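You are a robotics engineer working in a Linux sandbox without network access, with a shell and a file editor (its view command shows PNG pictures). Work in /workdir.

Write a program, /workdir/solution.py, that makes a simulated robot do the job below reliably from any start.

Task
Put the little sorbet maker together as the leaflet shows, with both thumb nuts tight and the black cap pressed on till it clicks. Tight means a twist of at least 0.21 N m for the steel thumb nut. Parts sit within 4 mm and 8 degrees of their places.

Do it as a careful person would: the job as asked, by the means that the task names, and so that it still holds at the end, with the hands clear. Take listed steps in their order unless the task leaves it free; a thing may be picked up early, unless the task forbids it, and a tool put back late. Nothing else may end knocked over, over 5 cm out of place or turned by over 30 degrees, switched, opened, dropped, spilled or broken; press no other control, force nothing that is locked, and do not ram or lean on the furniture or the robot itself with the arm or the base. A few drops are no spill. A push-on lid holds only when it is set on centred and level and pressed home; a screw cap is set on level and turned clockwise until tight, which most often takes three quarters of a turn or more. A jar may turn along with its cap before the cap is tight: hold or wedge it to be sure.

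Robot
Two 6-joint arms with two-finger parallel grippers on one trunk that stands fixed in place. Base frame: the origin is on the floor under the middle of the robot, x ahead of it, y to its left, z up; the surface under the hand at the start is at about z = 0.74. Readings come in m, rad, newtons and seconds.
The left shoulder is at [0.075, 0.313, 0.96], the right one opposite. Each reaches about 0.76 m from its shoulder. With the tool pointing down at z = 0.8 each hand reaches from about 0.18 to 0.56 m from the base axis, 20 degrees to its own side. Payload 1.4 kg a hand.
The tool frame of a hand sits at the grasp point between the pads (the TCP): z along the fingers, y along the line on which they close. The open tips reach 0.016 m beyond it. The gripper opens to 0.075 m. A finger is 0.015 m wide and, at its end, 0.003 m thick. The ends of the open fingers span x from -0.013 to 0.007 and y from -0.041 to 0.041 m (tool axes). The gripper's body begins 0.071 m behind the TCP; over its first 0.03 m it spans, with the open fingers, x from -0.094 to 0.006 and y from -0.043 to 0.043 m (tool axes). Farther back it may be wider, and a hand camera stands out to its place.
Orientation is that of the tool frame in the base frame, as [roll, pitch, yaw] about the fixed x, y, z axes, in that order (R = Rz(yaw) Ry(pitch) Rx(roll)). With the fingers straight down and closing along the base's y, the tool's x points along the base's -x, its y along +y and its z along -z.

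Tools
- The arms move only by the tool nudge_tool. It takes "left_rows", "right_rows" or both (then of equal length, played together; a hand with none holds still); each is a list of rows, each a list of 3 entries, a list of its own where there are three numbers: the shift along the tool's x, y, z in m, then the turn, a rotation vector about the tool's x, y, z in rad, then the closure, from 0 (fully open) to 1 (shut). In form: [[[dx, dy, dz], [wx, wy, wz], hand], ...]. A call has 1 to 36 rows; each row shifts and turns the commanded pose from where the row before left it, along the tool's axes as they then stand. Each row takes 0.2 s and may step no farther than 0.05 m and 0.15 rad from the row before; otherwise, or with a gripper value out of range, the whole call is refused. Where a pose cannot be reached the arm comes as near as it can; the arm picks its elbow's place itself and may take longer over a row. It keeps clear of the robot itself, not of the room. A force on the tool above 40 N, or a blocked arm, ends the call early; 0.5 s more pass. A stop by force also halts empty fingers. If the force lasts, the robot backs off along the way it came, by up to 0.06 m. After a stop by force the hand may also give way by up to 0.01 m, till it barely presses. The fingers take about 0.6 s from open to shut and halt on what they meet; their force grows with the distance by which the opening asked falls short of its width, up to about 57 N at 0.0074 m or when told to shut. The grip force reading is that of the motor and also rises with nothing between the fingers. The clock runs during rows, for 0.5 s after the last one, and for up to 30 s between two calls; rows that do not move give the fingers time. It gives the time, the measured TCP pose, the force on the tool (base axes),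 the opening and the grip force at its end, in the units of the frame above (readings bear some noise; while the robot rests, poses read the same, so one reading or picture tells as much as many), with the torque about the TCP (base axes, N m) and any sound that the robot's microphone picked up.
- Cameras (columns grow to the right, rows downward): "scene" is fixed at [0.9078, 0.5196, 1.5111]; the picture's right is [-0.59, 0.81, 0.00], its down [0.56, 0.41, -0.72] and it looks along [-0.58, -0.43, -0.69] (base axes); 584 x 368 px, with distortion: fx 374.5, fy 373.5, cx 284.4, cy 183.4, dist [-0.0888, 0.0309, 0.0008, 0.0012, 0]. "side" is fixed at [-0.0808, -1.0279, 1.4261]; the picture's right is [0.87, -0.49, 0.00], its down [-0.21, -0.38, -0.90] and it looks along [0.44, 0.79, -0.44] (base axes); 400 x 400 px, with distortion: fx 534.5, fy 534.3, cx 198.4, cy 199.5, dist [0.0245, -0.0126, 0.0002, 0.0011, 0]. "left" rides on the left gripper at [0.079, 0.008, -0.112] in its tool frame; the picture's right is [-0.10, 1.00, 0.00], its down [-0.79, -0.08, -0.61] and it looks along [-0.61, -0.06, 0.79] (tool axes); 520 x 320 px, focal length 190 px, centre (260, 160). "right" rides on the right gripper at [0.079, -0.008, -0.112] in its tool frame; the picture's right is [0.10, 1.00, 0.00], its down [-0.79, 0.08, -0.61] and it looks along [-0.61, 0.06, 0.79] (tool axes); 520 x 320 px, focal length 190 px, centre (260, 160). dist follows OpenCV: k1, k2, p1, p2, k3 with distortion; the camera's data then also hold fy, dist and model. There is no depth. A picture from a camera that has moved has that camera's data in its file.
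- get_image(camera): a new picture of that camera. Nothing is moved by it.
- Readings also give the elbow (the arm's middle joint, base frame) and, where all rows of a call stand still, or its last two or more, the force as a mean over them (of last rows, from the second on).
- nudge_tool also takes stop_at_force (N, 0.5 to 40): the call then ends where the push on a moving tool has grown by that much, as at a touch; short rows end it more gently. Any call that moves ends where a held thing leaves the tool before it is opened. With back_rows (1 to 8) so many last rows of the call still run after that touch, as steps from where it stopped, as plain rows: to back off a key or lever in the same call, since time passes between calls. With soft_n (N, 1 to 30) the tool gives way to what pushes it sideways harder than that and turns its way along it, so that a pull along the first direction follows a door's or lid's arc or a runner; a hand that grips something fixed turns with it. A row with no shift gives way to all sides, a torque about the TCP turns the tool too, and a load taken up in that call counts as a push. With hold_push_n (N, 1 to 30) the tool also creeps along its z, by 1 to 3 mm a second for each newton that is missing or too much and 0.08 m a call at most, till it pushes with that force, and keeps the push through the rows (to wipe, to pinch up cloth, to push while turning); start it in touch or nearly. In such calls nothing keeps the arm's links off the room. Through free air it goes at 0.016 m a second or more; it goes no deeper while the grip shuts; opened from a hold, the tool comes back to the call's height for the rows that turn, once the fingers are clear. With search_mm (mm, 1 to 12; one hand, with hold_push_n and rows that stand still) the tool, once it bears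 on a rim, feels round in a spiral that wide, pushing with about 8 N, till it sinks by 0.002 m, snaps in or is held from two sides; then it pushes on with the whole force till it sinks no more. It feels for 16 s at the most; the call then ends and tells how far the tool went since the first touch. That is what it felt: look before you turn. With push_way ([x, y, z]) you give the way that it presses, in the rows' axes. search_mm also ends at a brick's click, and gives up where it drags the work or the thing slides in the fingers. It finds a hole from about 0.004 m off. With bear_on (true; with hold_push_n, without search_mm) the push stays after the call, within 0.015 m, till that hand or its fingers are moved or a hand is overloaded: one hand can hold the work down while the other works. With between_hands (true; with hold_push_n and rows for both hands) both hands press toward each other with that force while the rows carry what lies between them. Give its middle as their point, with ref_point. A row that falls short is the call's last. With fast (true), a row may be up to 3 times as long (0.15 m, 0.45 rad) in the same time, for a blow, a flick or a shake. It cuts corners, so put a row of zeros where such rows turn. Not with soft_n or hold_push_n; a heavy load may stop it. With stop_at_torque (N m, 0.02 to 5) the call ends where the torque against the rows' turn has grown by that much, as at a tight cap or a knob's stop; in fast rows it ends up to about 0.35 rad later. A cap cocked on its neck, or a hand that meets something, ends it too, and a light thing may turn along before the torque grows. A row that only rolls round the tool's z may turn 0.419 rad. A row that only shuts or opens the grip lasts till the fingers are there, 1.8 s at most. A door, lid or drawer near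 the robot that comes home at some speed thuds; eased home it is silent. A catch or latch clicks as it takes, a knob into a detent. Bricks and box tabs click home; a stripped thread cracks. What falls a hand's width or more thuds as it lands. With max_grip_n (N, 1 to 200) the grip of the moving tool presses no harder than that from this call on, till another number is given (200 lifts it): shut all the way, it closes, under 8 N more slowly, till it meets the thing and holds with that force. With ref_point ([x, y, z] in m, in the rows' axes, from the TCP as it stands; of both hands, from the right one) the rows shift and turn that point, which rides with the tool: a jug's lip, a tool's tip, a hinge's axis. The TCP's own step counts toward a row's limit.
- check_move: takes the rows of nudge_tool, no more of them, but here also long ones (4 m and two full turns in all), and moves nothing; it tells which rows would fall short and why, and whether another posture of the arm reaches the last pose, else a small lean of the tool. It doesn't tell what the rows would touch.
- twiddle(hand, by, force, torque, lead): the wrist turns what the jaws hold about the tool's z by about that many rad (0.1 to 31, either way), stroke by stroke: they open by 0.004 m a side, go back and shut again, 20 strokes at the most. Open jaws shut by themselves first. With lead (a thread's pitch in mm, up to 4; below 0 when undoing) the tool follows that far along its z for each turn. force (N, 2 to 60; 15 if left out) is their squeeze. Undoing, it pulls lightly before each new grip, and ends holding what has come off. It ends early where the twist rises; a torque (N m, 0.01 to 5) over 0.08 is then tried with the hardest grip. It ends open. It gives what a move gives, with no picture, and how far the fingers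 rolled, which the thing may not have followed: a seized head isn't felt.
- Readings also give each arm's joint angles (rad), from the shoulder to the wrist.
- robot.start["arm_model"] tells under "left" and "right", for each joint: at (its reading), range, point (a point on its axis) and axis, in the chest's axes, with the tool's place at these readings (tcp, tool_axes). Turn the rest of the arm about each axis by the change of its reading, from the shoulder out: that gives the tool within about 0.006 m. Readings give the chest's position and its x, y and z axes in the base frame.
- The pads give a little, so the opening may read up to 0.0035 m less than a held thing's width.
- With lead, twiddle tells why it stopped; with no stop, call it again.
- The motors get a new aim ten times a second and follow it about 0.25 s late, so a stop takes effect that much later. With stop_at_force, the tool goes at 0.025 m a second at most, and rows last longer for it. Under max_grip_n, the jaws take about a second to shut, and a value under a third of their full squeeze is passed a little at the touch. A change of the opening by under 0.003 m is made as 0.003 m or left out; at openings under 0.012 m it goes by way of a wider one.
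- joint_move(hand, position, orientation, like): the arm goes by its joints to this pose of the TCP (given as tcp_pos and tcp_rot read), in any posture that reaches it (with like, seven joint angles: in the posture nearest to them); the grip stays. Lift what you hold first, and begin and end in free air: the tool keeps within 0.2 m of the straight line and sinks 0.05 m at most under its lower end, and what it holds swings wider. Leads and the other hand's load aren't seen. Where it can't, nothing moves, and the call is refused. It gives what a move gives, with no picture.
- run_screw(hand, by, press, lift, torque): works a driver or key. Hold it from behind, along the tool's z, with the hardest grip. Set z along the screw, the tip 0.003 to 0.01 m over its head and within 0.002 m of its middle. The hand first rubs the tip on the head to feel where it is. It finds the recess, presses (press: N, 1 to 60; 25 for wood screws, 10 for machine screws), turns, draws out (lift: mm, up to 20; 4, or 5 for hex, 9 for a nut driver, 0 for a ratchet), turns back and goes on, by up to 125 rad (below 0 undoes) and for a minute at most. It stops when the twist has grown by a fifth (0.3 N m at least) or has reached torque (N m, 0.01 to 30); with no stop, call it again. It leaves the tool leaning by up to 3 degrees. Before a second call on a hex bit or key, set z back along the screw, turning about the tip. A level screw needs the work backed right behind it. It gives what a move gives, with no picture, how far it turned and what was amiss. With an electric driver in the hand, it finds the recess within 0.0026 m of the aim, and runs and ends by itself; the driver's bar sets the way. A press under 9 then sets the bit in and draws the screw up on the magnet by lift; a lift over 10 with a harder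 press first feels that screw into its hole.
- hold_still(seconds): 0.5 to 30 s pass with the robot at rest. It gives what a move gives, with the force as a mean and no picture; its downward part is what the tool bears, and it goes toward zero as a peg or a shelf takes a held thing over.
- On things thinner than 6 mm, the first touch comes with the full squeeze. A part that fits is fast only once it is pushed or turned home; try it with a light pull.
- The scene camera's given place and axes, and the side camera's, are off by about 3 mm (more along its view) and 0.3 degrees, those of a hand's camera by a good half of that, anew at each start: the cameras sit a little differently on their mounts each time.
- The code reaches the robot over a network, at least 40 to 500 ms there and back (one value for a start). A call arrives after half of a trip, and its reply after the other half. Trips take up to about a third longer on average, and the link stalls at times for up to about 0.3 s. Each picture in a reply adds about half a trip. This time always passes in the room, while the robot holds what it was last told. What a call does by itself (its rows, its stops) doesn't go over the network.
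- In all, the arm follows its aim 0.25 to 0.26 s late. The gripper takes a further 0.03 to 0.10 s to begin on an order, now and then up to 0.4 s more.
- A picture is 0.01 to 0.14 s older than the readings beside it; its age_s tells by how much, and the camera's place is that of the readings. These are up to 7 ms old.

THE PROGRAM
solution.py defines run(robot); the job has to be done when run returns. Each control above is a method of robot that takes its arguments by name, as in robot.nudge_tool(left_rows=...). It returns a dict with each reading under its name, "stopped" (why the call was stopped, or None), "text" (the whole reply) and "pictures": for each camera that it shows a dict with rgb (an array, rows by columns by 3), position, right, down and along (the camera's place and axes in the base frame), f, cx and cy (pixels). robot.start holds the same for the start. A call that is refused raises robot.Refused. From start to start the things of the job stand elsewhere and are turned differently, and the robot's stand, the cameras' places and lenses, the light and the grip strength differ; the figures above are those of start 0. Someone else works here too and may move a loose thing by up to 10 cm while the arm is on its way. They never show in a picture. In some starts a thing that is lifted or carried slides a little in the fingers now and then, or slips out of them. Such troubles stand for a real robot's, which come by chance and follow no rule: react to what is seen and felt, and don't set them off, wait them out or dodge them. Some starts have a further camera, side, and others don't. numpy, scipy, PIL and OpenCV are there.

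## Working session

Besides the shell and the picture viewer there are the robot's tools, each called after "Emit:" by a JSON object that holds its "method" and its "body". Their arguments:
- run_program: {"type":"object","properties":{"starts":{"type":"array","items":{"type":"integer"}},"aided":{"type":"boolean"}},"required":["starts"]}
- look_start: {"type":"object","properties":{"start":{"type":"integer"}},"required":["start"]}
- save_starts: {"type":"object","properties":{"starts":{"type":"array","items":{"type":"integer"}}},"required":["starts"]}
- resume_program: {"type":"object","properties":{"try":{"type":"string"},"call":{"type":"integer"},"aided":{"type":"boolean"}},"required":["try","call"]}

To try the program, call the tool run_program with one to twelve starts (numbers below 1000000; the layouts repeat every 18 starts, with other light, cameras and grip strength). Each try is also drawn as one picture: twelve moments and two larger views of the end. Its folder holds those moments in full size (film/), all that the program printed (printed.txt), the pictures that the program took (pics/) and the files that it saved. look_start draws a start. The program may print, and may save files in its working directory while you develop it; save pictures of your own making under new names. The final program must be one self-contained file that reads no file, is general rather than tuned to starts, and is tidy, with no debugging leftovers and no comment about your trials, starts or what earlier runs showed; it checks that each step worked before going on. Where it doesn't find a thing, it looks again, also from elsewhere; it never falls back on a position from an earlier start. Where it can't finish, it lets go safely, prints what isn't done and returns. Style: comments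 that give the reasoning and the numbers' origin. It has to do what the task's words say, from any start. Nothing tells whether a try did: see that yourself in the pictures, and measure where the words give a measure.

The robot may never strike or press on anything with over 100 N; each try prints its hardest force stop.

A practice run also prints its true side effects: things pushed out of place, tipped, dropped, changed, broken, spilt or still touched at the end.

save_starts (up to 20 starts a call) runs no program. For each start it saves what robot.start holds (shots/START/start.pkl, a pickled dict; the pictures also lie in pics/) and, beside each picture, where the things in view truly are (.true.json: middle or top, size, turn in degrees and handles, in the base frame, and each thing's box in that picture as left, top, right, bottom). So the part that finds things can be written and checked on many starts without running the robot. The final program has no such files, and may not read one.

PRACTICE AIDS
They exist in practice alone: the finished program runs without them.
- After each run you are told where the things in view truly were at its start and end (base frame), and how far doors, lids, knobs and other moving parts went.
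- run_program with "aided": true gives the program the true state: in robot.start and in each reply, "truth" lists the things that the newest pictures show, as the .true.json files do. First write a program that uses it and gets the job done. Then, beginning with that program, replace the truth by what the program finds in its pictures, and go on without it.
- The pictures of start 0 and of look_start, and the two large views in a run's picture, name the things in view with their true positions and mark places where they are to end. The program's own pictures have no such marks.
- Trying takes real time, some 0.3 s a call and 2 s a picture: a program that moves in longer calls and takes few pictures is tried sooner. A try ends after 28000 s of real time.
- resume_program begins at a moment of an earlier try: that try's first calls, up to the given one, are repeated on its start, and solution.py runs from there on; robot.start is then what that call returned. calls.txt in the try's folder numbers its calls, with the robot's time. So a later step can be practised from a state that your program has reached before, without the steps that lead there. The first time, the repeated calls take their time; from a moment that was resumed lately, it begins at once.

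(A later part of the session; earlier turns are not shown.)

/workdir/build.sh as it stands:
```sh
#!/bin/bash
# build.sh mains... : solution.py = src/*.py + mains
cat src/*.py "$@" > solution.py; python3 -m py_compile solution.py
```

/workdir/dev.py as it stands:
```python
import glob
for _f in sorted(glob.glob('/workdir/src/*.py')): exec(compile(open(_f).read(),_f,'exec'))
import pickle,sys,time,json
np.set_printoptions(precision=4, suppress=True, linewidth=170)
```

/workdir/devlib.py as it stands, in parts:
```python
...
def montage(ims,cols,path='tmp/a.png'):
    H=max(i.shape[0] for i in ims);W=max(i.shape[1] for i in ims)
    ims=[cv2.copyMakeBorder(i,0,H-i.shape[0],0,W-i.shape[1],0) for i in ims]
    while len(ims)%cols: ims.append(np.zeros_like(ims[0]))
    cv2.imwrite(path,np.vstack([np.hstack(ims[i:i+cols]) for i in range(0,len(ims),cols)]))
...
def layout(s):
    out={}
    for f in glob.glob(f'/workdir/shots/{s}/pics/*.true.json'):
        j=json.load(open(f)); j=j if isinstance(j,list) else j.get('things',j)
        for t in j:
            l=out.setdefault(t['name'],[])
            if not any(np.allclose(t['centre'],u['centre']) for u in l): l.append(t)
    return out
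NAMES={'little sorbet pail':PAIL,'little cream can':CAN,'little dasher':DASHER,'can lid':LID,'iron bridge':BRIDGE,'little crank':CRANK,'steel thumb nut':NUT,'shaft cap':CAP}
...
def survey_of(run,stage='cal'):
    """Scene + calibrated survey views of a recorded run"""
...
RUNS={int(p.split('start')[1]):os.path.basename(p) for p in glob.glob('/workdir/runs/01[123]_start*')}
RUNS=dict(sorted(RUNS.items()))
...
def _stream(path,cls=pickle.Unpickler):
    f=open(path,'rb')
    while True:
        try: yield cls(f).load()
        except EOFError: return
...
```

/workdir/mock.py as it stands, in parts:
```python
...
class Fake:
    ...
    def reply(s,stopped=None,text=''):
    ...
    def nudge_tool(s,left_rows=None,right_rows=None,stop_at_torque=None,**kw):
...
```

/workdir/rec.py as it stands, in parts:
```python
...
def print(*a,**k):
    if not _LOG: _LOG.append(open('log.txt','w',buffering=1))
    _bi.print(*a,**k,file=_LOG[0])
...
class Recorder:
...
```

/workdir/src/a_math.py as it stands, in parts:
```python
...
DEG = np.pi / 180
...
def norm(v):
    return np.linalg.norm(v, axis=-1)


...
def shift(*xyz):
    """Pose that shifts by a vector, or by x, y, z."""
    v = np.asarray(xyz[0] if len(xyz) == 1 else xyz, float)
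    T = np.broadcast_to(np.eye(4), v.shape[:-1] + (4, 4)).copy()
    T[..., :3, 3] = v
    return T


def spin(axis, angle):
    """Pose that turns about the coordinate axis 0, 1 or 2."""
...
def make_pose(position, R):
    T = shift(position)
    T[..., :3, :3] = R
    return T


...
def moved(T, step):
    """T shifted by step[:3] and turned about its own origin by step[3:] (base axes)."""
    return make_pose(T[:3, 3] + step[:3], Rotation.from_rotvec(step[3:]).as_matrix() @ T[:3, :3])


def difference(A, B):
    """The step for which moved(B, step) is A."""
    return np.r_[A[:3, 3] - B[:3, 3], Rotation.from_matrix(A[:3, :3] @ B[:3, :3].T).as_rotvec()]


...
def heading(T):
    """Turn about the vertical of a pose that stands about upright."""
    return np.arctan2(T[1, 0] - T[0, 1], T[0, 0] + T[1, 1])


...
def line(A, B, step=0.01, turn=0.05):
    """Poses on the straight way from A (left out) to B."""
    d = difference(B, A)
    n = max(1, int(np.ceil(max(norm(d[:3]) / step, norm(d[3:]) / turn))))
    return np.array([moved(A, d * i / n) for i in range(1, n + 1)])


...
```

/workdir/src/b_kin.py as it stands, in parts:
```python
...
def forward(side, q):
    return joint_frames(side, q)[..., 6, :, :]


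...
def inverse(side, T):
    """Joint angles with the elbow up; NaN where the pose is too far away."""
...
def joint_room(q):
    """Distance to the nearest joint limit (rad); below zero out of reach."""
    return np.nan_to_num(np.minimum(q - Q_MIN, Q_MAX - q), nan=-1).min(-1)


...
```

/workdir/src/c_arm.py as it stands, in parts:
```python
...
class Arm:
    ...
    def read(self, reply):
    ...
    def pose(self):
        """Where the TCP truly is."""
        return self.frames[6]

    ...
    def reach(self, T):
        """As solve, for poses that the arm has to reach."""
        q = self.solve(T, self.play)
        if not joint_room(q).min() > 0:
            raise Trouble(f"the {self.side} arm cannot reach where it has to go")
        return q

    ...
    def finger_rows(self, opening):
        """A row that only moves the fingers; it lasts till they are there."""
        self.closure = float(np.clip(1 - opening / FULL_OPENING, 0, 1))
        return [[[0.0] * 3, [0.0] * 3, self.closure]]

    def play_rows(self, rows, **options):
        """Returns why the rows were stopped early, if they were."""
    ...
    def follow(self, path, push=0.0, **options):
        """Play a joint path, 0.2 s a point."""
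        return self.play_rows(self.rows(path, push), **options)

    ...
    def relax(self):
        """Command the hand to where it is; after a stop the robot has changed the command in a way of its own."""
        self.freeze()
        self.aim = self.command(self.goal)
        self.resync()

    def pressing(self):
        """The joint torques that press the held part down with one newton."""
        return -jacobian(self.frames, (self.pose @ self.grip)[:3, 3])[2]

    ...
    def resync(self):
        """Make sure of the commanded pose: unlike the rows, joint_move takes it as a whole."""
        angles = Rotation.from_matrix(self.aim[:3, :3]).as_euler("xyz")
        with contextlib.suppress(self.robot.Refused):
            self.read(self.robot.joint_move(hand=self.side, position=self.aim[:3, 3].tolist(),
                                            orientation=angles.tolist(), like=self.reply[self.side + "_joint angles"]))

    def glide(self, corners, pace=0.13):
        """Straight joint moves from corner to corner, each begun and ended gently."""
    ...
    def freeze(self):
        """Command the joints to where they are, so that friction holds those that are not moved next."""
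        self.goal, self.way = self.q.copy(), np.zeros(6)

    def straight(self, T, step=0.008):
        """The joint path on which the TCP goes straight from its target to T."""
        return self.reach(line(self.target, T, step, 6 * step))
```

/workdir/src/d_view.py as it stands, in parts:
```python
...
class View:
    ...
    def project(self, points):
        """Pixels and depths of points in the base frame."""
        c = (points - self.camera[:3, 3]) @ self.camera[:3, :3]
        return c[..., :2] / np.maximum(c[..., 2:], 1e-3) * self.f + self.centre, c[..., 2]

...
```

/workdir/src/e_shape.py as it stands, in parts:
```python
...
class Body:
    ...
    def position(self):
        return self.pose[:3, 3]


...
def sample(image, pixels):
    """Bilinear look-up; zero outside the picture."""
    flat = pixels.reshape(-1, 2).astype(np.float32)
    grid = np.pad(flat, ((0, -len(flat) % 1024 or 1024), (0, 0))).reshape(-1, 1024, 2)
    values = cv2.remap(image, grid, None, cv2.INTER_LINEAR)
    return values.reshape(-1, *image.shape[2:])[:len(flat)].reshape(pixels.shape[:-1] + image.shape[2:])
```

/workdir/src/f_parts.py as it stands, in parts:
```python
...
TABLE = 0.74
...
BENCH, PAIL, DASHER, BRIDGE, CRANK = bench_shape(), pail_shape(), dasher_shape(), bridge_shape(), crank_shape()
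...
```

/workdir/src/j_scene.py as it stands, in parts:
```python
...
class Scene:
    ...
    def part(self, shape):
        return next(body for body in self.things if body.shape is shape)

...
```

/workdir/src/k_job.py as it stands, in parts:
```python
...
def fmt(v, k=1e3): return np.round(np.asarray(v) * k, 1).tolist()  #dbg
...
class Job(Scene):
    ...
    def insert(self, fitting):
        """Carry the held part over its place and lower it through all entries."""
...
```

```bash
cd /workdir && grep -l "blocked" runs/019_start*/log.txt; for s in 23 27; do grep -n -B9 -A2 "blocked" runs/019_start$s/log.txt | cut -c1-260 | head -30; echo; done; grep -h "  press" runs/019_start*/log.txt | cut -c1-200 | head -40
```

```text
runs/019_start23/log.txt
577-  press 4 1.3 [-0.7, 1.6, 1.3, -3.5, 2.7, -3.3] [2.3, -2.8, 6.6]
578-  press 8 0.1 [-1.7, 2.3, 0.1, 0.0, 6.7, -4.0] [-2.0, 0.6, 6.5]
579-  press 12 -0.4 [-2.0, 2.7, -0.3, 3.5, 8.6, -4.9] [-0.5, -1.3, 12.2]
580-  press 16 -1.1 [-2.5, 3.4, -1.0, 7.8, 11.0, -3.8] [0.2, 0.4, 14.6]
581-  press 20 -2.5 [-3.1, 4.2, -2.4, 9.6, 11.9, -5.7] [0.8, -2.3, 20.2]
582-   >> 1213.5 None ['heard: snap'] ['heard']
583-  press 24 -5.3 [-4.3, 5.4, -5.1, 18.8, 20.1, -6.7] [-2.0, 0.9, 20.8]
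584-  press 28 -8.5 [-4.7, 5.7, -8.3, 26.5, 26.6, -5.2] [1.9, -1.9, 26.5]
585-  press 32 -11.1 [-4.6, 6.1, -10.9, 31.9, 29.4, -7.1] [-1.6, 1.5, 27.6]
586:   >> 1218.0 stopped in row 4 (left hand): the arm was blocked; the commanded pose is now the measured one ['stops so far: 1', 'stopped in row 4 (left hand): the arm was blocked; the commanded pose is now the measured one'] ['stops so far']
587-   >> 1218.9 None ['stops so far: 1'] ['stops so far']
588-   >> 1220.2 None ['stops so far: 1'] ['stops so far']
589-   >> 1221.9 None ['stops so far: 1'] ['stops so far']
590:Trouble: the left arm was stopped in row 4 (left hand): the arm was blocked; the commanded pose is now the measured one t 1221.9
591-   >> 1223.1 None ['stops so far: 1'] ['stops so far']
592-   >> 1224.0 None ['stops so far: 1'] ['stops so far']
--
622-  press 12 -1.9 [-1.2, 0.5, -2.2, -8.1, 2.9, 7.2] [0.5, 1.5, 13.0]
623-   >> 1266.7 None ['stops so far: 1'] ['stops so far']
624-  press 16 -2.8 [-2.1, -0.6, -3.1, -12.7, 5.1, 9.0] [-0.3, -1.8, 17.1]
625-   >> 1268.2 None ['stops so far: 1'] ['stops so far']
626-  press 20 -5.3 [-3.1, -2.3, -5.6, -21.0, 11.7, 6.3] [-0.7, -1.8, 18.2]
627-   >> 1269.8 None ['stops so far: 1'] ['stops so far']
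628-  press 24 -9.8 [-4.2, -2.7, -10.1, -30.8, 20.1, 9.3] [-1.4, -2.5, 21.4]
629-   >> 1271.3 None ['stops so far: 1'] ['stops so far']
630-  press 28 -10.9 [-5.1, -3.2, -11.1, -33.3, 25.3, 9.4] [-0.5, -1.5, 25.0]
631:   >> 1273.3 stopped in row 4 (right hand): the arm was blocked; the commanded pose is now the measured one ['stops so far: 2', 'stopped in row 4 (right hand): the arm was blocked; the commanded pose is now the measured one'] ['stops so far']
632-   >> 1274.2 None ['stops so far: 2'] ['stops so far']
633-   >> 1275.5 None ['stops so far: 2'] ['stops so far']
634-   >> 1277.4 None ['stops so far: 2'] ['stops so far']


  press 4 1.3 [-0.7, 1.6, 1.3, -3.5, 2.7, -3.3] [2.3, -2.8, 6.6]
  press 8 0.1 [-1.7, 2.3, 0.1, 0.0, 6.7, -4.0] [-2.0, 0.6, 6.5]
  press 12 -0.4 [-2.0, 2.7, -0.3, 3.5, 8.6, -4.9] [-0.5, -1.3, 12.2]
  press 16 -1.1 [-2.5, 3.4, -1.0, 7.8, 11.0, -3.8] [0.2, 0.4, 14.6]
  press 20 -2.5 [-3.1, 4.2, -2.4, 9.6, 11.9, -5.7] [0.8, -2.3, 20.2]
  press 24 -5.3 [-4.3, 5.4, -5.1, 18.8, 20.1, -6.7] [-2.0, 0.9, 20.8]
  press 28 -8.5 [-4.7, 5.7, -8.3, 26.5, 26.6, -5.2] [1.9, -1.9, 26.5]
  press 32 -11.1 [-4.6, 6.1, -10.9, 31.9, 29.4, -7.1] [-1.6, 1.5, 27.6]
  press 4 -0.4 [-0.6, 1.9, -0.7, -4.8, 2.0, 3.9] [0.2, 0.8, 6.2]
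  press 8 -1.1 [-0.9, 1.8, -1.4, -6.0, 3.9, 6.5] [1.0, 0.4, 9.6]
  press 12 -1.9 [-1.2, 0.5, -2.2, -8.1, 2.9, 7.2] [0.5, 1.5, 13.0]
  press 16 -2.8 [-2.1, -0.6, -3.1, -12.7, 5.1, 9.0] [-0.3, -1.8, 17.1]
  press 20 -5.3 [-3.1, -2.3, -5.6, -21.0, 11.7, 6.3] [-0.7, -1.8, 18.2]
  press 24 -9.8 [-4.2, -2.7, -10.1, -30.8, 20.1, 9.3] [-1.4, -2.5, 21.4]
  press 28 -10.9 [-5.1, -3.2, -11.1, -33.3, 25.3, 9.4] [-0.5, -1.5, 25.0]
  press 4 -1.2 [1.3, 0.5, -1.1, 4.4, -4.3, -5.1] [4.4, 2.6, 4.3]
  press 8 -2.0 [0.5, 0.4, -1.9, 1.5, -6.2, -2.1] [2.1, 1.6, 6.0]
  press 12 -3.2 [-0.5, -0.7, -3.2, -4.4, 2.4, -1.5] [3.1, 0.5, 9.0]
  press 16 -3.7 [-0.8, -1.1, -3.7, -7.9, 1.6, -0.3] [4.4, 1.6, 14.0]
  press 20 -6.2 [-2.4, -2.7, -6.2, -15.4, 7.3, -1.3] [2.9, 1.0, 18.2]
  press 24 -9.4 [-2.6, -3.2, -9.4, -23.7, 14.0, -3.0] [2.3, -0.7, 19.6]
  press 4 -0.2 [1.5, 0.2, 0.3, 0.7, -11.9, -0.1] [3.4, 3.3, 5.5]
  press 8 -0.9 [0.3, 0.9, -0.4, -1.2, -9.7, 3.6] [1.5, -0.9, 6.5]
  press 12 -1.8 [-0.7, 0.1, -1.3, -8.0, -5.0, 3.2] [2.4, 1.8, 11.1]
  press 16 -2.8 [-0.9, -0.8, -2.3, -11.7, -1.7, 3.8] [0.9, 0.4, 14.8]
  press 20 -4.4 [-0.9, -3.3, -3.9, -16.2, -0.5, 2.5] [1.3, 1.3, 17.6]
  press 24 -8.1 [-3.4, -3.1, -7.6, -23.4, 10.1, 7.7] [3.2, 1.4, 20.4]
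  press 4 0.0 [1.4, 1.7, 0.0, 5.0, -5.3, 0.6] [4.6, 4.5, 4.8]
  press 8 -0.8 [1.0, 1.8, -0.8, 3.6, -5.2, 3.1] [2.8, 2.9, 8.3]
  press 12 -1.7 [0.1, 1.0, -1.7, -1.3, -0.6, 3.0] [2.6, 1.2, 11.2]
  press 16 -2.3 [0.0, -0.2, -2.3, -5.4, -0.4, 4.5] [3.5, 2.3, 15.5]
  press 20 -3.4 [-0.9, -0.2, -3.4, -8.6, 0.9, 5.8] [0.3, -1.9, 16.4]
  press 24 -7.5 [-2.4, -1.8, -7.5, -17.9, 9.9, 4.6] [3.5, 1.1, 20.4]
  press 4 -0.7 [2.4, 0.7, -0.2, 6.3, -8.9, 4.7] [3.1, 3.6, 4.0]
  press 8 -1.3 [1.6, 0.9, -0.9, 3.1, -6.6, 6.8] [3.8, 1.1, 6.0]
  press 12 -2.6 [0.7, -0.0, -2.1, -3.3, -3.1, 9.4] [3.3, 0.4, 9.7]
  press 16 -3.3 [0.1, -0.5, -2.8, -5.9, -1.9, 10.4] [3.2, 1.3, 14.2]
  press 20 -4.3 [-0.5, -1.4, -3.8, -9.1, -0.7, 11.6] [2.2, -1.3, 16.3]
  press 4 6.2 [1.9, -1.8, 6.5, -15.1, -19.9, -1.5] [0.4, -1.5, 6.3]
  press 8 5.3 [1.5, -1.6, 5.6, -12.1, -18.9, -3.7] [-1.8, 2.9, 7.3]
```

```bash
cd /workdir && cat > tmp/b1.py <<'E'
import sys; sys.path.insert(0,'/workdir')
from devlib import *
from devlib import _stream
# replay commanded pose, print tracking error at the end of each call while pressing
for run in ('019_start23',):
    it=_stream(f'/workdir/runs/{run}/log.pks'); st=next(it)
    cmd={h:make_pose(st[h+'_tcp_pos'],Rotation.from_euler('xyz',st[h+'_tcp_rot']).as_matrix()) for h in('left','right')}
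    for i,(n,k,r) in enumerate(it):
        if n=='joint_move': cmd[k['hand']]=make_pose(k['position'],Rotation.from_euler('xyz',k['orientation']).as_matrix())
        if n=='nudge_tool':
            h='left' if 'left_rows' in k else 'right'
            for d,w,c in k[h+'_rows']: cmd[h]=cmd[h]@moved(np.eye(4),np.r_[d,w])
            T=make_pose(r[h+'_tcp_pos'],Rotation.from_euler('xyz',r[h+'_tcp_rot']).as_matrix())
            d=difference(cmd[h],T)
            if norm(d[:3])>0.025 or r['stopped']: print(i,r['t'],h,(d*1e3).round(0),'%.1f mm %.0f mrad'%(norm(d[:3])*1e3,norm(d[3:])*1e3),((inverse(h,cmd[h])-inverse(h,T))*1e3).round(0),r[h+'_ft_force'],(r['stopped'] or '')[:60])
E
python3 tmp/b1.py
```

```text
134 311.6 left [  3.  -9.  25. -47. -20.  -9.] 27.2 mm 52 mrad [  1. -30. -15.  -5.  -7.   7.] [-1.3, 1.9, -4.3] 
192 445.8 left [ 10. -12.  21. -79. -54. -16.] 26.1 mm 97 mrad [  3. -12. -27. -51. -35.   3.] [-6.5, 2.7, -6.4] 
204 465.4 left [  7. -11.  21. -75. -49. -16.] 25.3 mm 91 mrad [  2. -21. -16. -46. -35.   1.] [-1.0, 1.0, -4.6] 
213 481.5 left [  8. -10.  23. -65. -67.  -7.] 26.5 mm 94 mrad [ -3. -40.   3. -56. -11.  -1.] [6.8, -3.1, -2.8] 
259 591.6 left [  29.  -15.    2.  271.   17. 2091.] 32.6 mm 2109 mrad [ -490.   294.  -498.   552.  1713. -2264.] [0.0, 1.4, 1.2] 
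262 595.0 left [  17.  -25.  -11.  298.  -76. 2067.] 32.1 mm 2090 mrad [ -472.  -503.   731. -1218.  1527. -2482.] [-2.5, 4.3, 3.6] 
265 599.0 left [  16.  -28.   -7.  295.  -76. 2061.] 33.0 mm 2084 mrad [ -482.  -500.   713. -1202.  1530. -2484.] [4.3, 1.6, 3.0] 
268 602.1 left [  15.  -28.   -7.  292.  -74. 2073.] 32.7 mm 2094 mrad [ -485.  -493.   704. -1185.  1539. -2495.] [3.6, 2.0, 1.9] 
271 604.8 left [  14.  -28.   -7.  291.  -69. 2078.] 32.6 mm 2099 mrad [ -487.  -495.   706. -1185.  1541. -2504.] [3.0, 2.0, 1.4] 
274 607.9 left [  14.  -28.   -6.  287.  -64. 2076.] 32.3 mm 2097 mrad [ -487.  -492.   700. -1178.  1540. -2502.] [3.3, 2.0, 2.3] 
277 611.0 left [  14.  -28.   -6.  286.  -68. 2075.] 32.2 mm 2095 mrad [ -486.  -492.   702. -1179.  1538. -2498.] [1.8, 2.0, 1.8] 
280 614.1 left [  14.  -29.   -7.  283.  -70. 2075.] 32.5 mm 2095 mrad [ -485.  -491.   703. -1177.  1534. -2496.] [-0.6, 2.3, 0.9] 
283 617.2 left [  13.  -29.   -6.  280.  -64. 2078.] 32.2 mm 2098 mrad [ -487.  -488.   698. -1171.  1538. -2501.] [1.1, 2.1, 1.9] 
286 620.0 left [  13.  -28.   -6.  277.  -60. 2077.] 31.9 mm 2096 mrad [ -487.  -489.   699. -1171.  1535. -2499.] [0.7, 1.7, 2.4] 
289 623.1 left [  13.  -28.   -6.  278.  -60. 2075.] 31.5 mm 2094 mrad [ -487.  -488.   697. -1167.  1538. -2496.] [-0.1, 1.7, 1.1] 
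292 626.3 left [  13.  -28.   -6.  276.  -58. 2074.] 31.4 mm 2093 mrad [ -485.  -488.   698. -1169.  1534. -2494.] [-0.3, 2.0, 1.9] 
295 629.5 left [  12.  -28.   -6.  271.  -54. 2079.] 31.3 mm 2097 mrad [ -486.  -487.   697. -1164.  1533. -2499.] [1.4, 1.0, 1.5] 
298 632.8 left [  12.  -28.   -6.  268.  -54. 2075.] 30.7 mm 2093 mrad [ -484.  -490.   701. -1167.  1530. -2494.] [-0.6, 1.4, 0.5] 
301 636.0 left [  12.  -28.   -6.  270.  -56. 2078.] 31.0 mm 2096 mrad [ -485.  -489.   701. -1166.  1533. -2497.] [0.4, 0.4, 0.8] 
304 639.2 left [  12.  -27.   -6.  265.  -52. 2078.] 30.3 mm 2095 mrad [ -483.  -489.   702. -1165.  1529. -2495.] [0.6, 0.9, 1.5] 
307 641.8 left [  12.  -27.   -6.  264.  -51. 2082.] 30.1 mm 2099 mrad [ -483.  -489.   702. -1164.  1531. -2499.] [-1.0, 1.5, 0.4] 
310 644.9 left [  11.  -27.   -6.  264.  -50. 2077.] 29.9 mm 2094 mrad [ -482.  -488.   702. -1163.  1529. -2492.] [0.0, 0.8, 0.7] 
313 647.5 left [  11.  -28.   -6.  260.  -46. 2081.] 30.2 mm 2098 mrad [ -484.  -488.   701. -1161.  1528. -2501.] [0.4, 2.0, 1.1] 
316 650.3 left [  10.  -28.   -6.  259.  -45. 2077.] 30.0 mm 2093 mrad [ -485.  -486.   698. -1156.  1529. -2494.] [-0.8, 1.7, 0.5] 
319 653.5 left [  10.  -27.   -6.  257.  -44. 2080.] 29.7 mm 2097 mrad [ -483.  -488.   701. -1158.  1526. -2497.] [0.5, 0.3, 1.4] 
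322 656.5 left [  10.  -27.   -6.  255.  -42. 2078.] 29.6 mm 2094 mrad [ -484.  -487.   701. -1155.  1526. -2495.] [-1.6, 2.3, 0.8] 
325 659.2 left [   9.  -27.   -6.  255.  -42. 2079.] 29.4 mm 2095 mrad [ -484.  -487.   702. -1155.  1527. -2496.] [1.2, 1.5, 1.9] 
328 662.4 left [   9.  -27.   -6.  251.  -38. 2083.] 29.2 mm 2098 mrad [ -483.  -487.   702. -1154.  1526. -2499.] [-1.0, 0.8, 0.4] 
331 664.9 left [   9.  -27.   -6.  250.  -40. 2080.] 29.3 mm 2095 mrad [ -483.  -485.   699. -1151.  1524. -2494.] [0.5, 1.5, 1.4] 
334 668.0 left [   9.  -27.   -6.  252.  -38. 2079.] 29.0 mm 2095 mrad [ -483.  -487.   704. -1155.  1527. -2495.] [-1.9, 1.7, -0.2] 
412 1002.8 right [   -3.     5.     1.   -69.  -118. -1992.] 5.8 mm 1997 mrad [ -85.   51.  -79.  -65. -154. 1905.] [0.4, 0.5, 0.5] stopped in row 4 (right hand): the torque grew by the amount
526 1207.4 left [-10.  14. -30.  85.  80.   4.] 34.3 mm 117 mrad [ 4. 47. 25. 45.  8.  2.] [-2.0, 0.6, 6.5] 
527 1209.0 left [-17.  21. -44. 129. 121.   6.] 51.8 mm 177 mrad [ 4. 68. 44. 64. 13.  1.] [-0.5, -1.3, 12.2] 
528 1210.5 left [-24.  28. -57. 170. 162.   5.] 68.5 mm 235 mrad [ 4. 90. 62. 83. 15.  2.] [0.2, 0.4, 14.6] 
529 1212.0 left [-32.  36. -69. 216. 204.   8.] 83.9 mm 297 mrad [  3. 118.  65. 114.  20.  -0.] [0.8, -2.3, 20.2] 
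530 1213.5 left [-38.  43. -78. 254. 240.   8.] 97.5 mm 349 mrad [  4. 137.  81. 131.  24.  -1.] [-2.0, 0.9, 20.8] 
531 1215.1 left [-47.  52. -87. 293. 277.   7.] 111.1 mm 403 mrad [  4. 153. 100. 150.  26.   0.] [1.9, -1.9, 26.5] 
532 1216.6 left [-55.  60. -94. 335. 317.   9.] 124.9 mm 462 mrad [  4. 171. 115. 174.  30.  -2.] [-1.6, 1.5, 27.6] 
533 1218.0 left [ -67.   75. -114.  420.  382.    4.] 151.6 mm 568 mrad [  4. 213. 132. 221.  48.   3.] [0.4, -1.1, 4.1] stopped in row 4 (left hand): the arm was blocked; the comma
554 1262.1 right [-14.  -6. -23. -42.  77.  21.] 27.6 mm 90 mrad [ 1. 22. 30. 30. 32. -4.] [0.2, 0.8, 6.2] 
555 1263.6 right [-27. -15. -40. -83. 148.  28.] 50.5 mm 172 mrad [ 1. 41. 46. 75. 54. -1.] [1.0, 0.4, 9.6] 
556 1265.1 right [ -41.  -22.  -56. -123.  221.   36.] 72.5 mm 256 mrad [  3.  65.  56. 124.  77.   3.] [0.5, 1.5, 13.0] 
557 1266.7 right [ -54.  -30.  -70. -161.  293.   41.] 93.7 mm 337 mrad [  3.  88.  69. 168. 100.   6.] [-0.3, -1.8, 17.1] 
558 1268.2 right [ -69.  -39.  -81. -192.  361.   47.] 112.9 mm 412 mrad [  3. 105.  84. 205. 126.   5.] [-0.7, -1.8, 18.2] 
559 1269.8 right [ -83.  -49.  -88. -223.  426.   46.] 130.7 mm 484 mrad [  2. 117. 100. 248. 149.   8.] [-1.4, -2.5, 21.4] 
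560 1271.3 right [ -99.  -59.  -97. -262.  496.   47.] 150.3 mm 563 mrad [  2. 136. 117. 287. 171.   7.] [-0.5, -1.5, 25.0] 
561 1273.3 right [-121.  -75. -114. -327.  612.   59.] 182.1 mm 697 mrad [  2. 167. 137. 363. 207.   1.] [-0.3, 0.3, 3.1] stopped in row 4 (right hand): the arm was blocked; the comm
583 1316.5 right [-28. -15. -33. -84. 146.  25.] 46.2 mm 170 mrad [  5.  29.  33. 103.  48.   4.] [2.1, 1.6, 6.0] 
584 1318.0 right [ -41.  -23.  -49. -122.  211.   33.] 67.7 mm 245 mrad [  6.  48.  52. 138.  68.   5.] [3.1, 0.5, 9.0] 
585 1319.5 right [ -55.  -32.  -63. -162.  285.   39.] 89.9 mm 330 mrad [  6.  69.  67. 184.  93.   8.] [4.4, 1.6, 14.0] 
586 1321.0 right [ -69.  -40.  -74. -195.  353.   43.] 109.1 mm 406 mrad [  5.  89.  80. 224. 118.   9.] [2.9, 1.0, 18.2] 
587 1322.5 right [ -85.  -50.  -83. -228.  422.   47.] 128.6 mm 482 mrad [  5. 100.  99. 265. 143.   8.] [2.3, -0.7, 19.6] 
588 1324.5 right [-106.  -64. -100. -294.  528.   58.] 159.2 mm 608 mrad [  7. 130. 118. 338. 171.   4.] [-1.5, -1.0, 3.5] stopped in row 4 (right hand): the arm was blocked; the comm
724 1759.2 right [-27. -16. -34. -87. 142.  23.] 46.4 mm 169 mrad [ 2. 30. 36. 97. 45.  2.] [1.5, -0.9, 6.5] 
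725 1760.8 right [ -40.  -24.  -50. -124.  212.   32.] 68.4 mm 247 mrad [  1.  50.  54. 135.  71.   3.] [2.4, 1.8, 11.1] 
726 1762.3 right [ -54.  -33.  -64. -162.  282.   40.] 90.2 mm 328 mrad [  3.  69.  72. 175.  94.   4.] [0.9, 0.4, 14.8] 
727 1763.8 right [ -69.  -40.  -76. -199.  355.   45.] 110.5 mm 410 mrad [  7.  91.  81. 225. 117.  10.] [1.3, 1.3, 17.6] 
728 1765.3 right [ -83.  -51.  -84. -235.  419.   44.] 128.5 mm 482 mrad [  4. 107.  95. 265. 139.   9.] [3.2, 1.4, 20.4] 
729 1767.3 right [-105.  -65. -101. -294.  528.   58.] 159.1 mm 607 mrad [  4. 131. 118. 334. 176.   3.] [-0.4, -0.1, 3.3] stopped in row 4 (right hand): the arm was blocked; the comm
751 1812.9 right [-28. -16. -34. -80. 139.  21.] 46.3 mm 162 mrad [ 4. 26. 41. 92. 45.  8.] [2.8, 2.9, 8.3] 
752 1814.4 right [ -41.  -23.  -49. -119.  209.   30.] 68.1 mm 242 mrad [  4.  46.  58. 131.  70.   7.] [2.6, 1.2, 11.2] 
753 1815.9 right [ -55.  -32.  -64. -158.  281.   35.] 90.1 mm 324 mrad [  6.  68.  72. 177.  92.  12.] [3.5, 2.3, 15.5] 
754 1817.4 right [ -69.  -42.  -76. -197.  354.   39.] 111.2 mm 407 mrad [  4.  88.  86. 222. 117.  13.] [0.3, -1.9, 16.4] 
755 1818.9 right [ -83.  -51.  -84. -229.  420.   43.] 128.7 mm 480 mrad [  3. 104.  99. 262. 142.  11.] [3.5, 1.1, 20.4] 
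756 1821.0 right [-105.  -64. -100. -292.  526.   55.] 158.5 mm 604 mrad [  5. 130. 117. 335. 174.   7.] [-0.2, -0.5, 2.8] stopped in row 4 (right hand): the arm was blocked; the comm
777 1865.8 right [-29. -14. -35. -83. 146.  29.] 46.9 mm 171 mrad [ 7. 30. 35. 99. 50.  4.] [3.8, 1.1, 6.0] 
778 1867.4 right [ -42.  -22.  -50. -120.  216.   35.] 68.7 mm 250 mrad [  6.  51.  50. 141.  73.   8.] [3.3, 0.4, 9.7] 
779 1868.9 right [ -56.  -31.  -64. -161.  289.   41.] 90.6 mm 333 mrad [  6.  72.  65. 186.  97.   9.] [3.2, 1.3, 14.2] 
780 1870.5 right [ -70.  -40.  -77. -200.  362.   45.] 111.6 mm 416 mrad [  6.  94.  77. 232. 121.  11.] [2.2, -1.3, 16.3] 
781 1872.5 right [ -91.  -52.  -91. -255.  461.   62.] 138.9 mm 530 mrad [  8. 113.  96. 299. 155.   3.] [-0.2, -0.5, 2.6] stopped in row 4 (right hand): the arm was blocked; the comm
```

```bash
cd /workdir && python3 - <<'E'
from devlib import *
for s in (1,2,5):
    print(s,[(k[:14],np.round(t['centre'],2).tolist()) for k,l in layout(s).items() for t in l if t['centre'][1]<-0.1])
E
cat > t10.py <<'E'

def run(robot):
    robot=Recorder(robot); arm=Arm(robot,'right')
    def show(tag):
        d=difference(arm.aim,forward(arm.side,arm.q))
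        print(tag,arm.reply['t'],'%.0f mm %.0f mrad'%(norm(d[:3])*1e3,norm(d[3:])*1e3),fmt(inverse(arm.side,arm.aim)-arm.q),fmt(arm.pose[:3,3]),fmt(arm.force,1))
    try:
        arm.play_rows(arm.finger_rows(0))
        def hand(z): return shift(0.40,-0.56,z)@spin(2,-0.65)@spin(1,np.pi-16*DEG)
        arm.glide([arm.reach(hand(0.95))]); arm.resync(); arm.run(arm.straight(hand(0.79),0.015))
        tip=shift(0,0,0.016); arm.grip=tip
        def touch():
            arm.run(arm.straight(hand(0.78),0.01)); arm.resync(); arm.run(arm.straight(hand(0.742),0.006)); arm.freeze(); show('touch')
            return arm.pressing()
        for rows,per in ((4,4),(1,3),(30,38),(2,4)):
            down=touch(); f=0; print('ramp',rows,per,fmt(arm.q,1))
            while f<38:
                stopped=arm.follow([arm.goal]*rows,np.outer(f+per*np.arange(1,rows+1)/rows,down)); f+=per; show('  %d'%f)
                if stopped: break
            else: arm.follow([arm.goal]*8,np.outer(f*np.linspace(.9,0,8),down))
        touch(); print('hold_push')
        for _ in range(2):
            arm.read(robot.nudge_tool(right_rows=[[[0,0,0],[0,0,0],1.0]]*20,hold_push_n=30,push_way=(-arm.pose[2,:3]).tolist())); show('  hp'); print(arm.reply['text'][-400:])
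        arm.relax(); touch(); print('straight down')
        for k in range(9):
            arm.aim=shift(0,0,-0.016)@arm.aim
            arm.read(robot.nudge_tool(right_rows=[[(-0.004*arm.aim[2,:3]).round(4).tolist(),[0,0,0],1.0]]*4)); show('  sd')
            if arm.reply['stopped']: break
        arm.relax(); arm.run(arm.straight(hand(0.85),0.015))
    except Exception: print(_tb.format_exc())
E
./build.sh rec.py t10.py; python3 - <<'E'
import sys; sys.path.insert(0,'/workdir')
from devlib import *
for z in (.95,.79,.742): 
    q=inverse('right',shift(0.40,-0.56,z)@spin(2,-0.65)@spin(1,np.pi-16*DEG)); print(q,joint_room(q))
E
```

```text
1 [('little cream c', [0.57, -0.23, 0.81]), ('little dasher', [0.45, -0.3, 0.84]), ('can lid', [0.44, -0.19, 0.75])]
2 [('little cream c', [0.5, -0.14, 0.81]), ('little dasher', [0.47, -0.27, 0.84]), ('can lid', [0.36, -0.14, 0.75]), ('jalousie leafl', [0.73, -0.16, 0.87])]
5 [('little cream c', [0.43, -0.23, 0.81]), ('little dasher', [0.4, -0.38, 0.84]), ('can lid', [0.28, -0.3, 0.75])]
[-0.6529  0.5231 -0.3004  1.0689  0.0008 -0.0028] 0.4661111551278616
[-0.6529  0.6906  0.0929  0.5081  0.0008 -0.0028] 1.026917104378644
[-0.6529  0.7962  0.1286  0.3667  0.0008 -0.0028] 1.168306701774183
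```

Emit:
{"method": "run_program", "body": {"starts": [1], "aided": true}}

```text
start 1: the program ran to its end; ended at 134 s after 74 calls; force stops 0; side effects: none; picture: runs/020_start1/film.png
truly, at the start (base frame, m): little sorbet pail middle [0.484, -0.027, 0.838], turned -6.0 degrees; little cream can middle [0.568, -0.229, 0.807], turned -98.0 degrees; little dasher middle [0.448, -0.298, 0.838], turned -99.0 degrees; can lid middle [0.436, -0.186, 0.753], turned -89.0 degrees; iron bridge middle [0.565, 0.277, 0.766], turned -90.0 degrees; little crank middle [0.374, 0.142, 0.769], turned -40.0 degrees; steel thumb nut middle [0.353, 0.234, 0.749], turned 141.0 degrees; steel thumb nut middle [0.473, 0.279, 0.757], turned -106.0 degrees; shaft cap middle [0.476, 0.205, 0.758], turned -140.0 degrees; brass column middle [0.418, 0.495, 0.79], turned -90.0 degrees
truly, at the end (base frame, m): little sorbet pail middle [0.484, -0.027, 0.838], turned -6.0 degrees; little cream can middle [0.568, -0.229, 0.807], turned -98.0 degrees; little dasher middle [0.448, -0.298, 0.838], turned -99.0 degrees; can lid middle [0.436, -0.186, 0.753], turned -89.0 degrees; iron bridge middle [0.565, 0.277, 0.766], turned -90.0 degrees; little crank middle [0.374, 0.142, 0.769], turned -40.0 degrees; steel thumb nut middle [0.353, 0.234, 0.749], turned 141.0 degrees; steel thumb nut middle [0.473, 0.279, 0.757], turned -106.0 degrees; shaft cap middle [0.476, 0.205, 0.758], turned -140.0 degrees; brass column middle [0.418, 0.495, 0.79], turned -90.0 degrees
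```

```bash
cd /workdir && grep -v "stops so far'\]$" runs/020_start1/log.txt | cut -c1-230; grep -c blocked runs/020_start1/log.txt
```

```text
touch 13.0 8 mm 16 mrad [-2.7, 15.7, 3.0, -4.0, 5.9, -4.2] [399.0, -560.1, 742.9] [0.5, -0.2, 3.3]
ramp 4 4 [-0.7, 0.8, 0.1, 0.4, -0.0, -0.0]
  4 14.7 11 mm 26 mrad [-2.6, 15.4, 7.1, 3.1, 0.4, -0.9] [395.9, -556.5, 739.8] [0.1, 0.0, 1.1]
  8 16.4 9 mm 28 mrad [-0.2, 12.2, 4.8, 10.7, 0.3, -0.2] [386.1, -550.1, 727.7] [-0.8, -0.1, 1.2]
  12 18.0 8 mm 24 mrad [1.6, 11.8, 3.5, 8.4, 0.2, 0.9] [375.0, -542.4, 717.3] [1.0, 0.0, 1.2]
  16 19.7 7 mm 20 mrad [-0.0, 12.1, 0.2, 7.3, -0.5, -0.3] [364.4, -533.3, 707.6] [1.1, -1.1, 1.2]
  20 21.4 8 mm 27 mrad [1.0, 13.2, -0.3, 13.8, -1.5, -2.0] [355.7, -526.5, 699.0] [-1.7, 1.2, 2.1]
  24 23.1 7 mm 23 mrad [1.6, 14.0, -1.4, 10.0, -0.6, -2.1] [344.5, -518.3, 691.0] [-2.6, 1.9, 2.3]
  28 24.8 8 mm 22 mrad [0.9, 15.4, 0.4, 5.9, -1.6, -1.6] [334.8, -510.3, 684.1] [1.4, 0.7, 1.9]
  32 26.5 6 mm 20 mrad [1.5, 11.4, -0.9, 9.1, -2.7, -0.7] [323.8, -501.9, 675.4] [-1.9, 2.6, 3.3]
  36 28.1 7 mm 22 mrad [2.2, 13.5, 0.6, 7.5, -1.8, -1.8] [313.8, -494.5, 669.7] [-2.3, 2.9, 3.1]
  40 29.8 8 mm 23 mrad [0.0, 10.2, 6.0, 6.4, -1.9, -1.7] [304.5, -486.4, 663.3] [-2.1, 2.6, 2.8]
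touch 37.3 7 mm 11 mrad [3.7, 10.6, 9.0, -8.8, -3.2, 4.9] [399.2, -560.9, 742.7] [0.1, -0.8, 2.0]
ramp 1 3 [-0.7, 0.8, 0.1, 0.4, -0.0, -0.0]
  3 38.3 9 mm 23 mrad [2.5, 14.7, 2.2, 5.8, -0.5, 1.1] [395.9, -559.6, 741.0] [0.3, -0.7, 1.1]
  6 39.4 9 mm 23 mrad [1.3, 14.2, 3.3, 5.2, -1.2, -0.5] [389.6, -553.8, 733.0] [-2.7, 1.1, 2.6]
  9 40.5 9 mm 22 mrad [0.3, 13.1, 8.3, 0.3, -1.0, -1.1] [383.3, -548.3, 725.9] [2.0, -1.6, -0.1]
  12 41.5 10 mm 25 mrad [-0.3, 13.6, 6.7, 4.5, 1.1, -1.3] [376.5, -543.1, 718.4] [-0.1, 0.0, 1.1]
  15 42.6 9 mm 23 mrad [0.6, 16.4, 2.0, 4.3, 0.2, -1.9] [368.0, -536.7, 711.5] [1.2, -0.3, 0.5]
  18 43.7 7 mm 22 mrad [1.2, 15.4, -2.0, 8.3, 0.1, -0.9] [359.7, -530.5, 703.7] [0.2, -0.7, 1.6]
  21 44.8 8 mm 22 mrad [-0.1, 9.7, 5.9, 6.1, 1.2, -1.8] [353.5, -525.2, 696.4] [-0.1, 0.0, 1.2]
  24 45.8 8 mm 24 mrad [-0.5, 10.4, 4.8, 8.4, 1.1, -1.9] [346.5, -519.4, 690.3] [1.7, -2.4, 0.9]
  27 46.9 7 mm 21 mrad [0.0, 9.7, 5.1, 5.9, 2.1, -2.0] [338.2, -513.4, 684.3] [1.1, -1.2, 0.5]
  30 48.0 7 mm 23 mrad [1.6, 13.9, 0.8, 8.0, 2.0, -3.0] [330.1, -507.7, 679.5] [-0.6, 0.4, 3.1]
  33 49.4 6 mm 17 mrad [1.2, 13.5, -2.1, 5.3, 0.9, -3.2] [321.1, -500.2, 674.1] [1.2, -1.7, -0.1]
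  36 50.5 8 mm 24 mrad [-0.9, 16.7, -1.3, 8.2, 0.7, -2.9] [315.1, -494.7, 670.1] [-1.7, 0.6, 1.4]
  39 51.6 6 mm 21 mrad [2.7, 14.4, -2.5, 8.8, -0.4, -3.0] [305.8, -488.6, 664.7] [0.4, -0.1, 1.0]
touch 59.2 7 mm 16 mrad [0.1, 13.2, 2.6, -1.0, 6.4, 0.1] [400.8, -558.8, 742.5] [-1.1, 1.2, 2.1]
ramp 30 38 [-0.7, 0.8, 0.1, 0.4, -0.0, -0.0]
  38 66.1 7 mm 20 mrad [-1.6, 20.1, -6.7, 6.2, -0.6, -2.6] [308.7, -487.2, 667.6] [-3.8, 2.4, 3.7]
touch 73.7 8 mm 14 mrad [-2.6, 11.8, 8.2, -7.4, -5.2, -0.4] [400.1, -560.2, 743.0] [-2.4, 0.8, 2.6]
ramp 2 4 [-0.7, 0.8, 0.1, 0.4, -0.0, -0.0]
  4 75.0 9 mm 23 mrad [-2.2, 7.2, 9.9, 5.6, -0.5, -1.7] [396.9, -556.4, 737.2] [-2.9, 2.5, 1.6]
  8 76.2 10 mm 28 mrad [-0.9, 16.3, 1.2, 10.2, 1.0, -3.8] [386.8, -549.5, 728.6] [0.4, 0.3, 1.4]
  12 77.7 7 mm 23 mrad [-2.9, 17.7, -5.0, 10.1, 1.9, -3.3] [375.8, -540.1, 718.0] [-2.2, 1.4, 2.7]
  16 79.0 8 mm 25 mrad [-1.0, 14.4, 1.7, 8.7, 0.8, -2.9] [366.8, -533.9, 708.6] [0.8, -1.1, -0.1]
  20 80.3 7 mm 23 mrad [1.8, 13.9, -1.0, 9.8, -1.4, -2.7] [355.7, -526.1, 699.1] [-1.6, 3.6, 2.4]
  24 81.5 7 mm 23 mrad [-0.6, 15.7, -2.8, 9.8, -0.5, -2.8] [345.8, -517.6, 691.3] [0.5, 0.4, 2.4]
  28 82.8 7 mm 18 mrad [-1.5, 13.0, 1.4, 3.2, 0.4, -3.2] [335.5, -509.4, 683.4] [0.4, -0.8, 2.5]
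  32 84.1 6 mm 24 mrad [-1.7, 19.9, -10.4, 14.2, -0.8, -3.1] [324.9, -500.8, 676.7] [0.2, 0.4, 1.7]
  36 85.3 7 mm 23 mrad [0.1, 18.2, -5.8, 10.3, -1.1, -4.9] [314.6, -493.4, 670.2] [-0.1, -0.7, 1.6]
  40 86.6 7 mm 20 mrad [-1.0, 14.1, -0.0, 5.6, -0.2, -3.8] [304.3, -485.2, 663.8] [-1.3, 0.4, 1.5]
touch 94.2 7 mm 14 mrad [-1.2, 11.6, 5.6, -4.6, 0.4, 4.1] [400.4, -559.3, 742.5] [-0.6, -0.8, 2.6]
hold_push
  hp 99.0 77 mm 5 mrad [2.2, -208.0, 14.1, 191.6, 0.9, 6.4] [395.9, -556.7, 659.8] [-2.6, 1.8, 2.2]
6, 1.8, 2.2]
right_mean force: [-2.36, 1.84, 3.03]
right_ft_torque: [0.02, 0.08, 0.02]
right_opening: 0.0
right_grasp_force: 43.0
right_joint angles: [-0.663, 1.004, 0.0, 1.709, 0.155, 1.58, -0.01]
right_elbow: [0.2509, -0.449, 1.1021]
right joints allow a turn about the tool's z of: [2.094, -2.094]
chest position: [0.0002, 0.0, 0.96]
chest axes: [[1.0, 0.0, 0.0], [0.0, 1.0, 0.0], [0.0, 0.0, 1.0]]
  hp 103.9 157 mm 3 mrad [4.2, -463.4, 136.4, 327.7, 0.8, 6.4] [397.4, -557.8, 580.0] [-2.5, 2.4, 3.6]
5, 2.4, 3.6]
right_mean force: [-3.76, 2.91, 3.99]
right_ft_torque: [0.02, 0.02, 0.02]
right_opening: 0.0
right_grasp_force: 43.3
right_joint angles: [-0.665, 1.26, 0.0, 1.581, 0.024, 1.58, -0.012]
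right_elbow: [0.274, -0.4669, 1.0411]
right joints allow a turn about the tool's z of: [2.094, -2.094]
chest position: [0.0002, 0.0, 0.96]
chest axes: [[1.0, 0.0, 0.0], [0.0, 1.0, 0.0], [0.0, 0.0, 1.0]]
touch 113.4 7 mm 12 mrad [3.8, 9.1, 8.5, -9.5, 6.1, -2.4] [399.5, -559.6, 741.9] [-0.7, -1.3, 2.2]
straight down
  sd 115.1 7 mm 13 mrad [2.8, 9.9, 6.9, -6.7, 5.8, -1.5] [400.2, -559.3, 725.9] [-1.0, -1.0, 1.8]
  sd 116.8 6 mm 10 mrad [3.2, 8.9, 7.0, -9.9, 5.7, -1.1] [399.6, -558.9, 709.4] [-1.0, 0.9, 1.6]
  sd 118.5 3 mm 9 mrad [2.8, 5.0, 3.8, -14.7, 5.4, 0.5] [397.2, -556.6, 691.1] [-2.0, 0.4, 0.4]
  sd 120.1 5 mm 8 mrad [3.4, 13.5, -2.7, -14.7, 5.2, 1.0] [396.9, -556.5, 677.3] [-2.1, 1.1, 2.2]
  sd 121.8 5 mm 9 mrad [3.3, 11.5, -4.6, -12.7, 5.2, 1.0] [396.5, -555.9, 660.3] [-0.9, -0.3, 1.9]
  sd 123.5 6 mm 8 mrad [5.1, 15.3, -7.7, -13.4, 2.8, 2.6] [396.2, -556.0, 645.3] [-3.2, 2.3, 2.1]
  sd 125.2 6 mm 8 mrad [4.7, 17.4, -10.9, -12.4, 2.9, 2.2] [396.2, -555.6, 629.7] [-2.7, 1.9, 2.6]
  sd 126.8 6 mm 6 mrad [5.0, 20.5, -16.6, -7.8, 2.8, 2.5] [396.2, -555.5, 614.2] [-4.5, 3.3, 4.0]
  sd 128.5 6 mm 6 mrad [5.7, 19.2, -12.5, -11.5, 2.1, 5.2] [396.7, -556.1, 598.3] [-5.0, 2.1, 4.8]
0
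```

```bash
cd /workdir && cat > tmp/b2.py <<'E'
import sys; sys.path.insert(0,'/workdir')
from devlib import *
ims=[]
for s in (1,4,9,14):
    S,V,tr=survey_of(RUNS[s],'lev'); b=S.part(BENCH); print(s,b.position,heading(b.pose)/DEG, {k[:14]:np.round(np.array(t['centre'])-b.position,2)[:2].tolist() for k,l in tr.items() for t in l if k in NAMES})
    X,Y=np.meshgrid(np.arange(0.85,0.1,-.003),np.arange(.8,-.8,-.003),indexing='ij'); P=np.dstack([X,Y,0*X+TABLE]); L=[]
    for v in V[:24]:
        px,d=v.project(P); ok=(sample(v.clear,px)>252)&(d>0.05)&(d<0.7)
        L.append(np.where(ok[...,None],sample(v.rgb,px).astype(np.float32),np.nan))
    import warnings; warnings.simplefilter('ignore')
    im=np.nan_to_num(np.nanmedian(L,0)).astype(np.uint8)[...,::-1].copy()
    for y in np.arange(-.7,.8,.1): cv2.line(im,(int((.8-y-b.position[1])/.003),0),(int((.8-y-b.position[1])/.003),12 if abs(y)>.01 else 250),(0,0,255))
    for x in np.arange(-.3,.3,.1): cv2.line(im,(0,int((.85-x-b.position[0])/.003)),(12 if abs(x)>.01 else 530,int((.85-x-b.position[0])/.003)),(0,0,255))
    ims.append(im)
montage(ims,2)
E
python3 tmp/b2.py
```

```text
1 [0.5598 0.2819 0.7406] 0.19553074850868388 {'little sorbet ': [-0.08, -0.31], 'little cream c': [0.01, -0.51], 'little dasher': [-0.11, -0.58], 'can lid': [-0.12, -0.47], 'iron bridge': [0.01, -0.0], 'little crank': [-0.19, -0.14], 'steel thumb nu': [-0.09, -0.0], 'shaft cap': [-0.08, -0.08]}
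4 [0.5821 0.2762 0.7405] 0.13002386843983235 {'little sorbet ': [-0.18, -0.22], 'little cream c': [-0.08, -0.45], 'little dasher': [-0.06, -0.6], 'can lid': [-0.21, -0.47], 'iron bridge': [-0.03, -0.0], 'little crank': [-0.11, 0.04], 'steel thumb nu': [0.02, -0.21], 'shaft cap': [-0.21, -0.06]}
9 [0.4646 0.2306 0.7407] 0.3792675003915431 {'little sorbet ': [-0.14, -0.27], 'little cream c': [-0.02, -0.45], 'little dasher': [-0.13, -0.61], 'can lid': [-0.16, -0.45], 'iron bridge': [0.0, -0.0], 'little crank': [-0.08, -0.05], 'steel thumb nu': [-0.19, 0.01], 'shaft cap': [0.03, -0.2]}
14 [0.4632 0.2848 0.7401] 0.7163276036805986 {'little sorbet ': [-0.04, -0.27], 'little cream c': [-0.06, -0.5], 'little dasher': [-0.16, -0.61], 'can lid': [-0.22, -0.39], 'iron bridge': [-0.04, -0.02], 'little crank': [-0.18, 0.12], 'steel thumb nu': [-0.2, -0.24], 'shaft cap': [-0.19, -0.05]}
```

View /workdir/tmp/a.png

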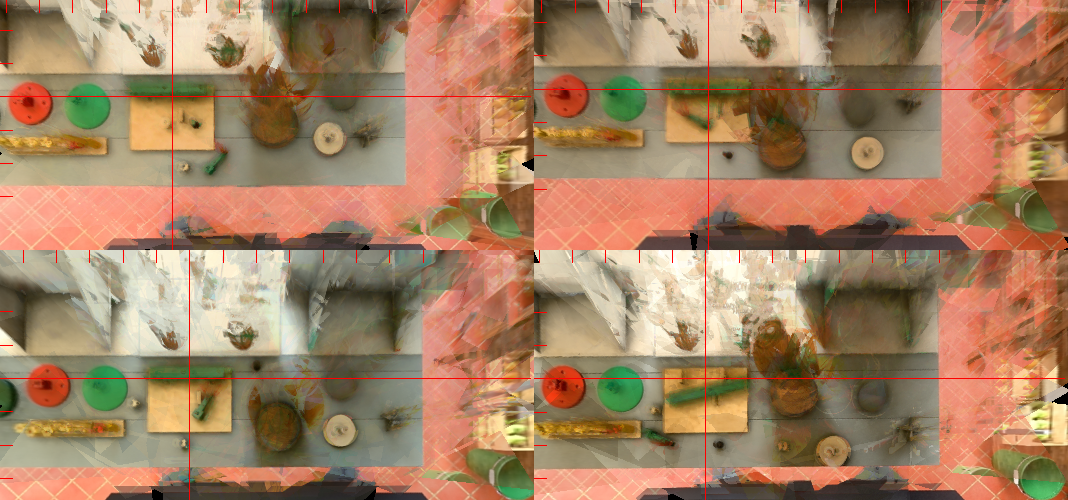

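```bash
cd /workdir && sed -i "s/Arm(robot,'right')/Arm(robot,'left')/; s/shift(0.40,-0.56,z)@spin(2,-0.65)/shift(0.48,0.365,z+0.008)@spin(2,0.15)/; s/right_rows/left_rows/g" t10.py && ./build.sh rec.py t10.py
```

```text
(no output)
```

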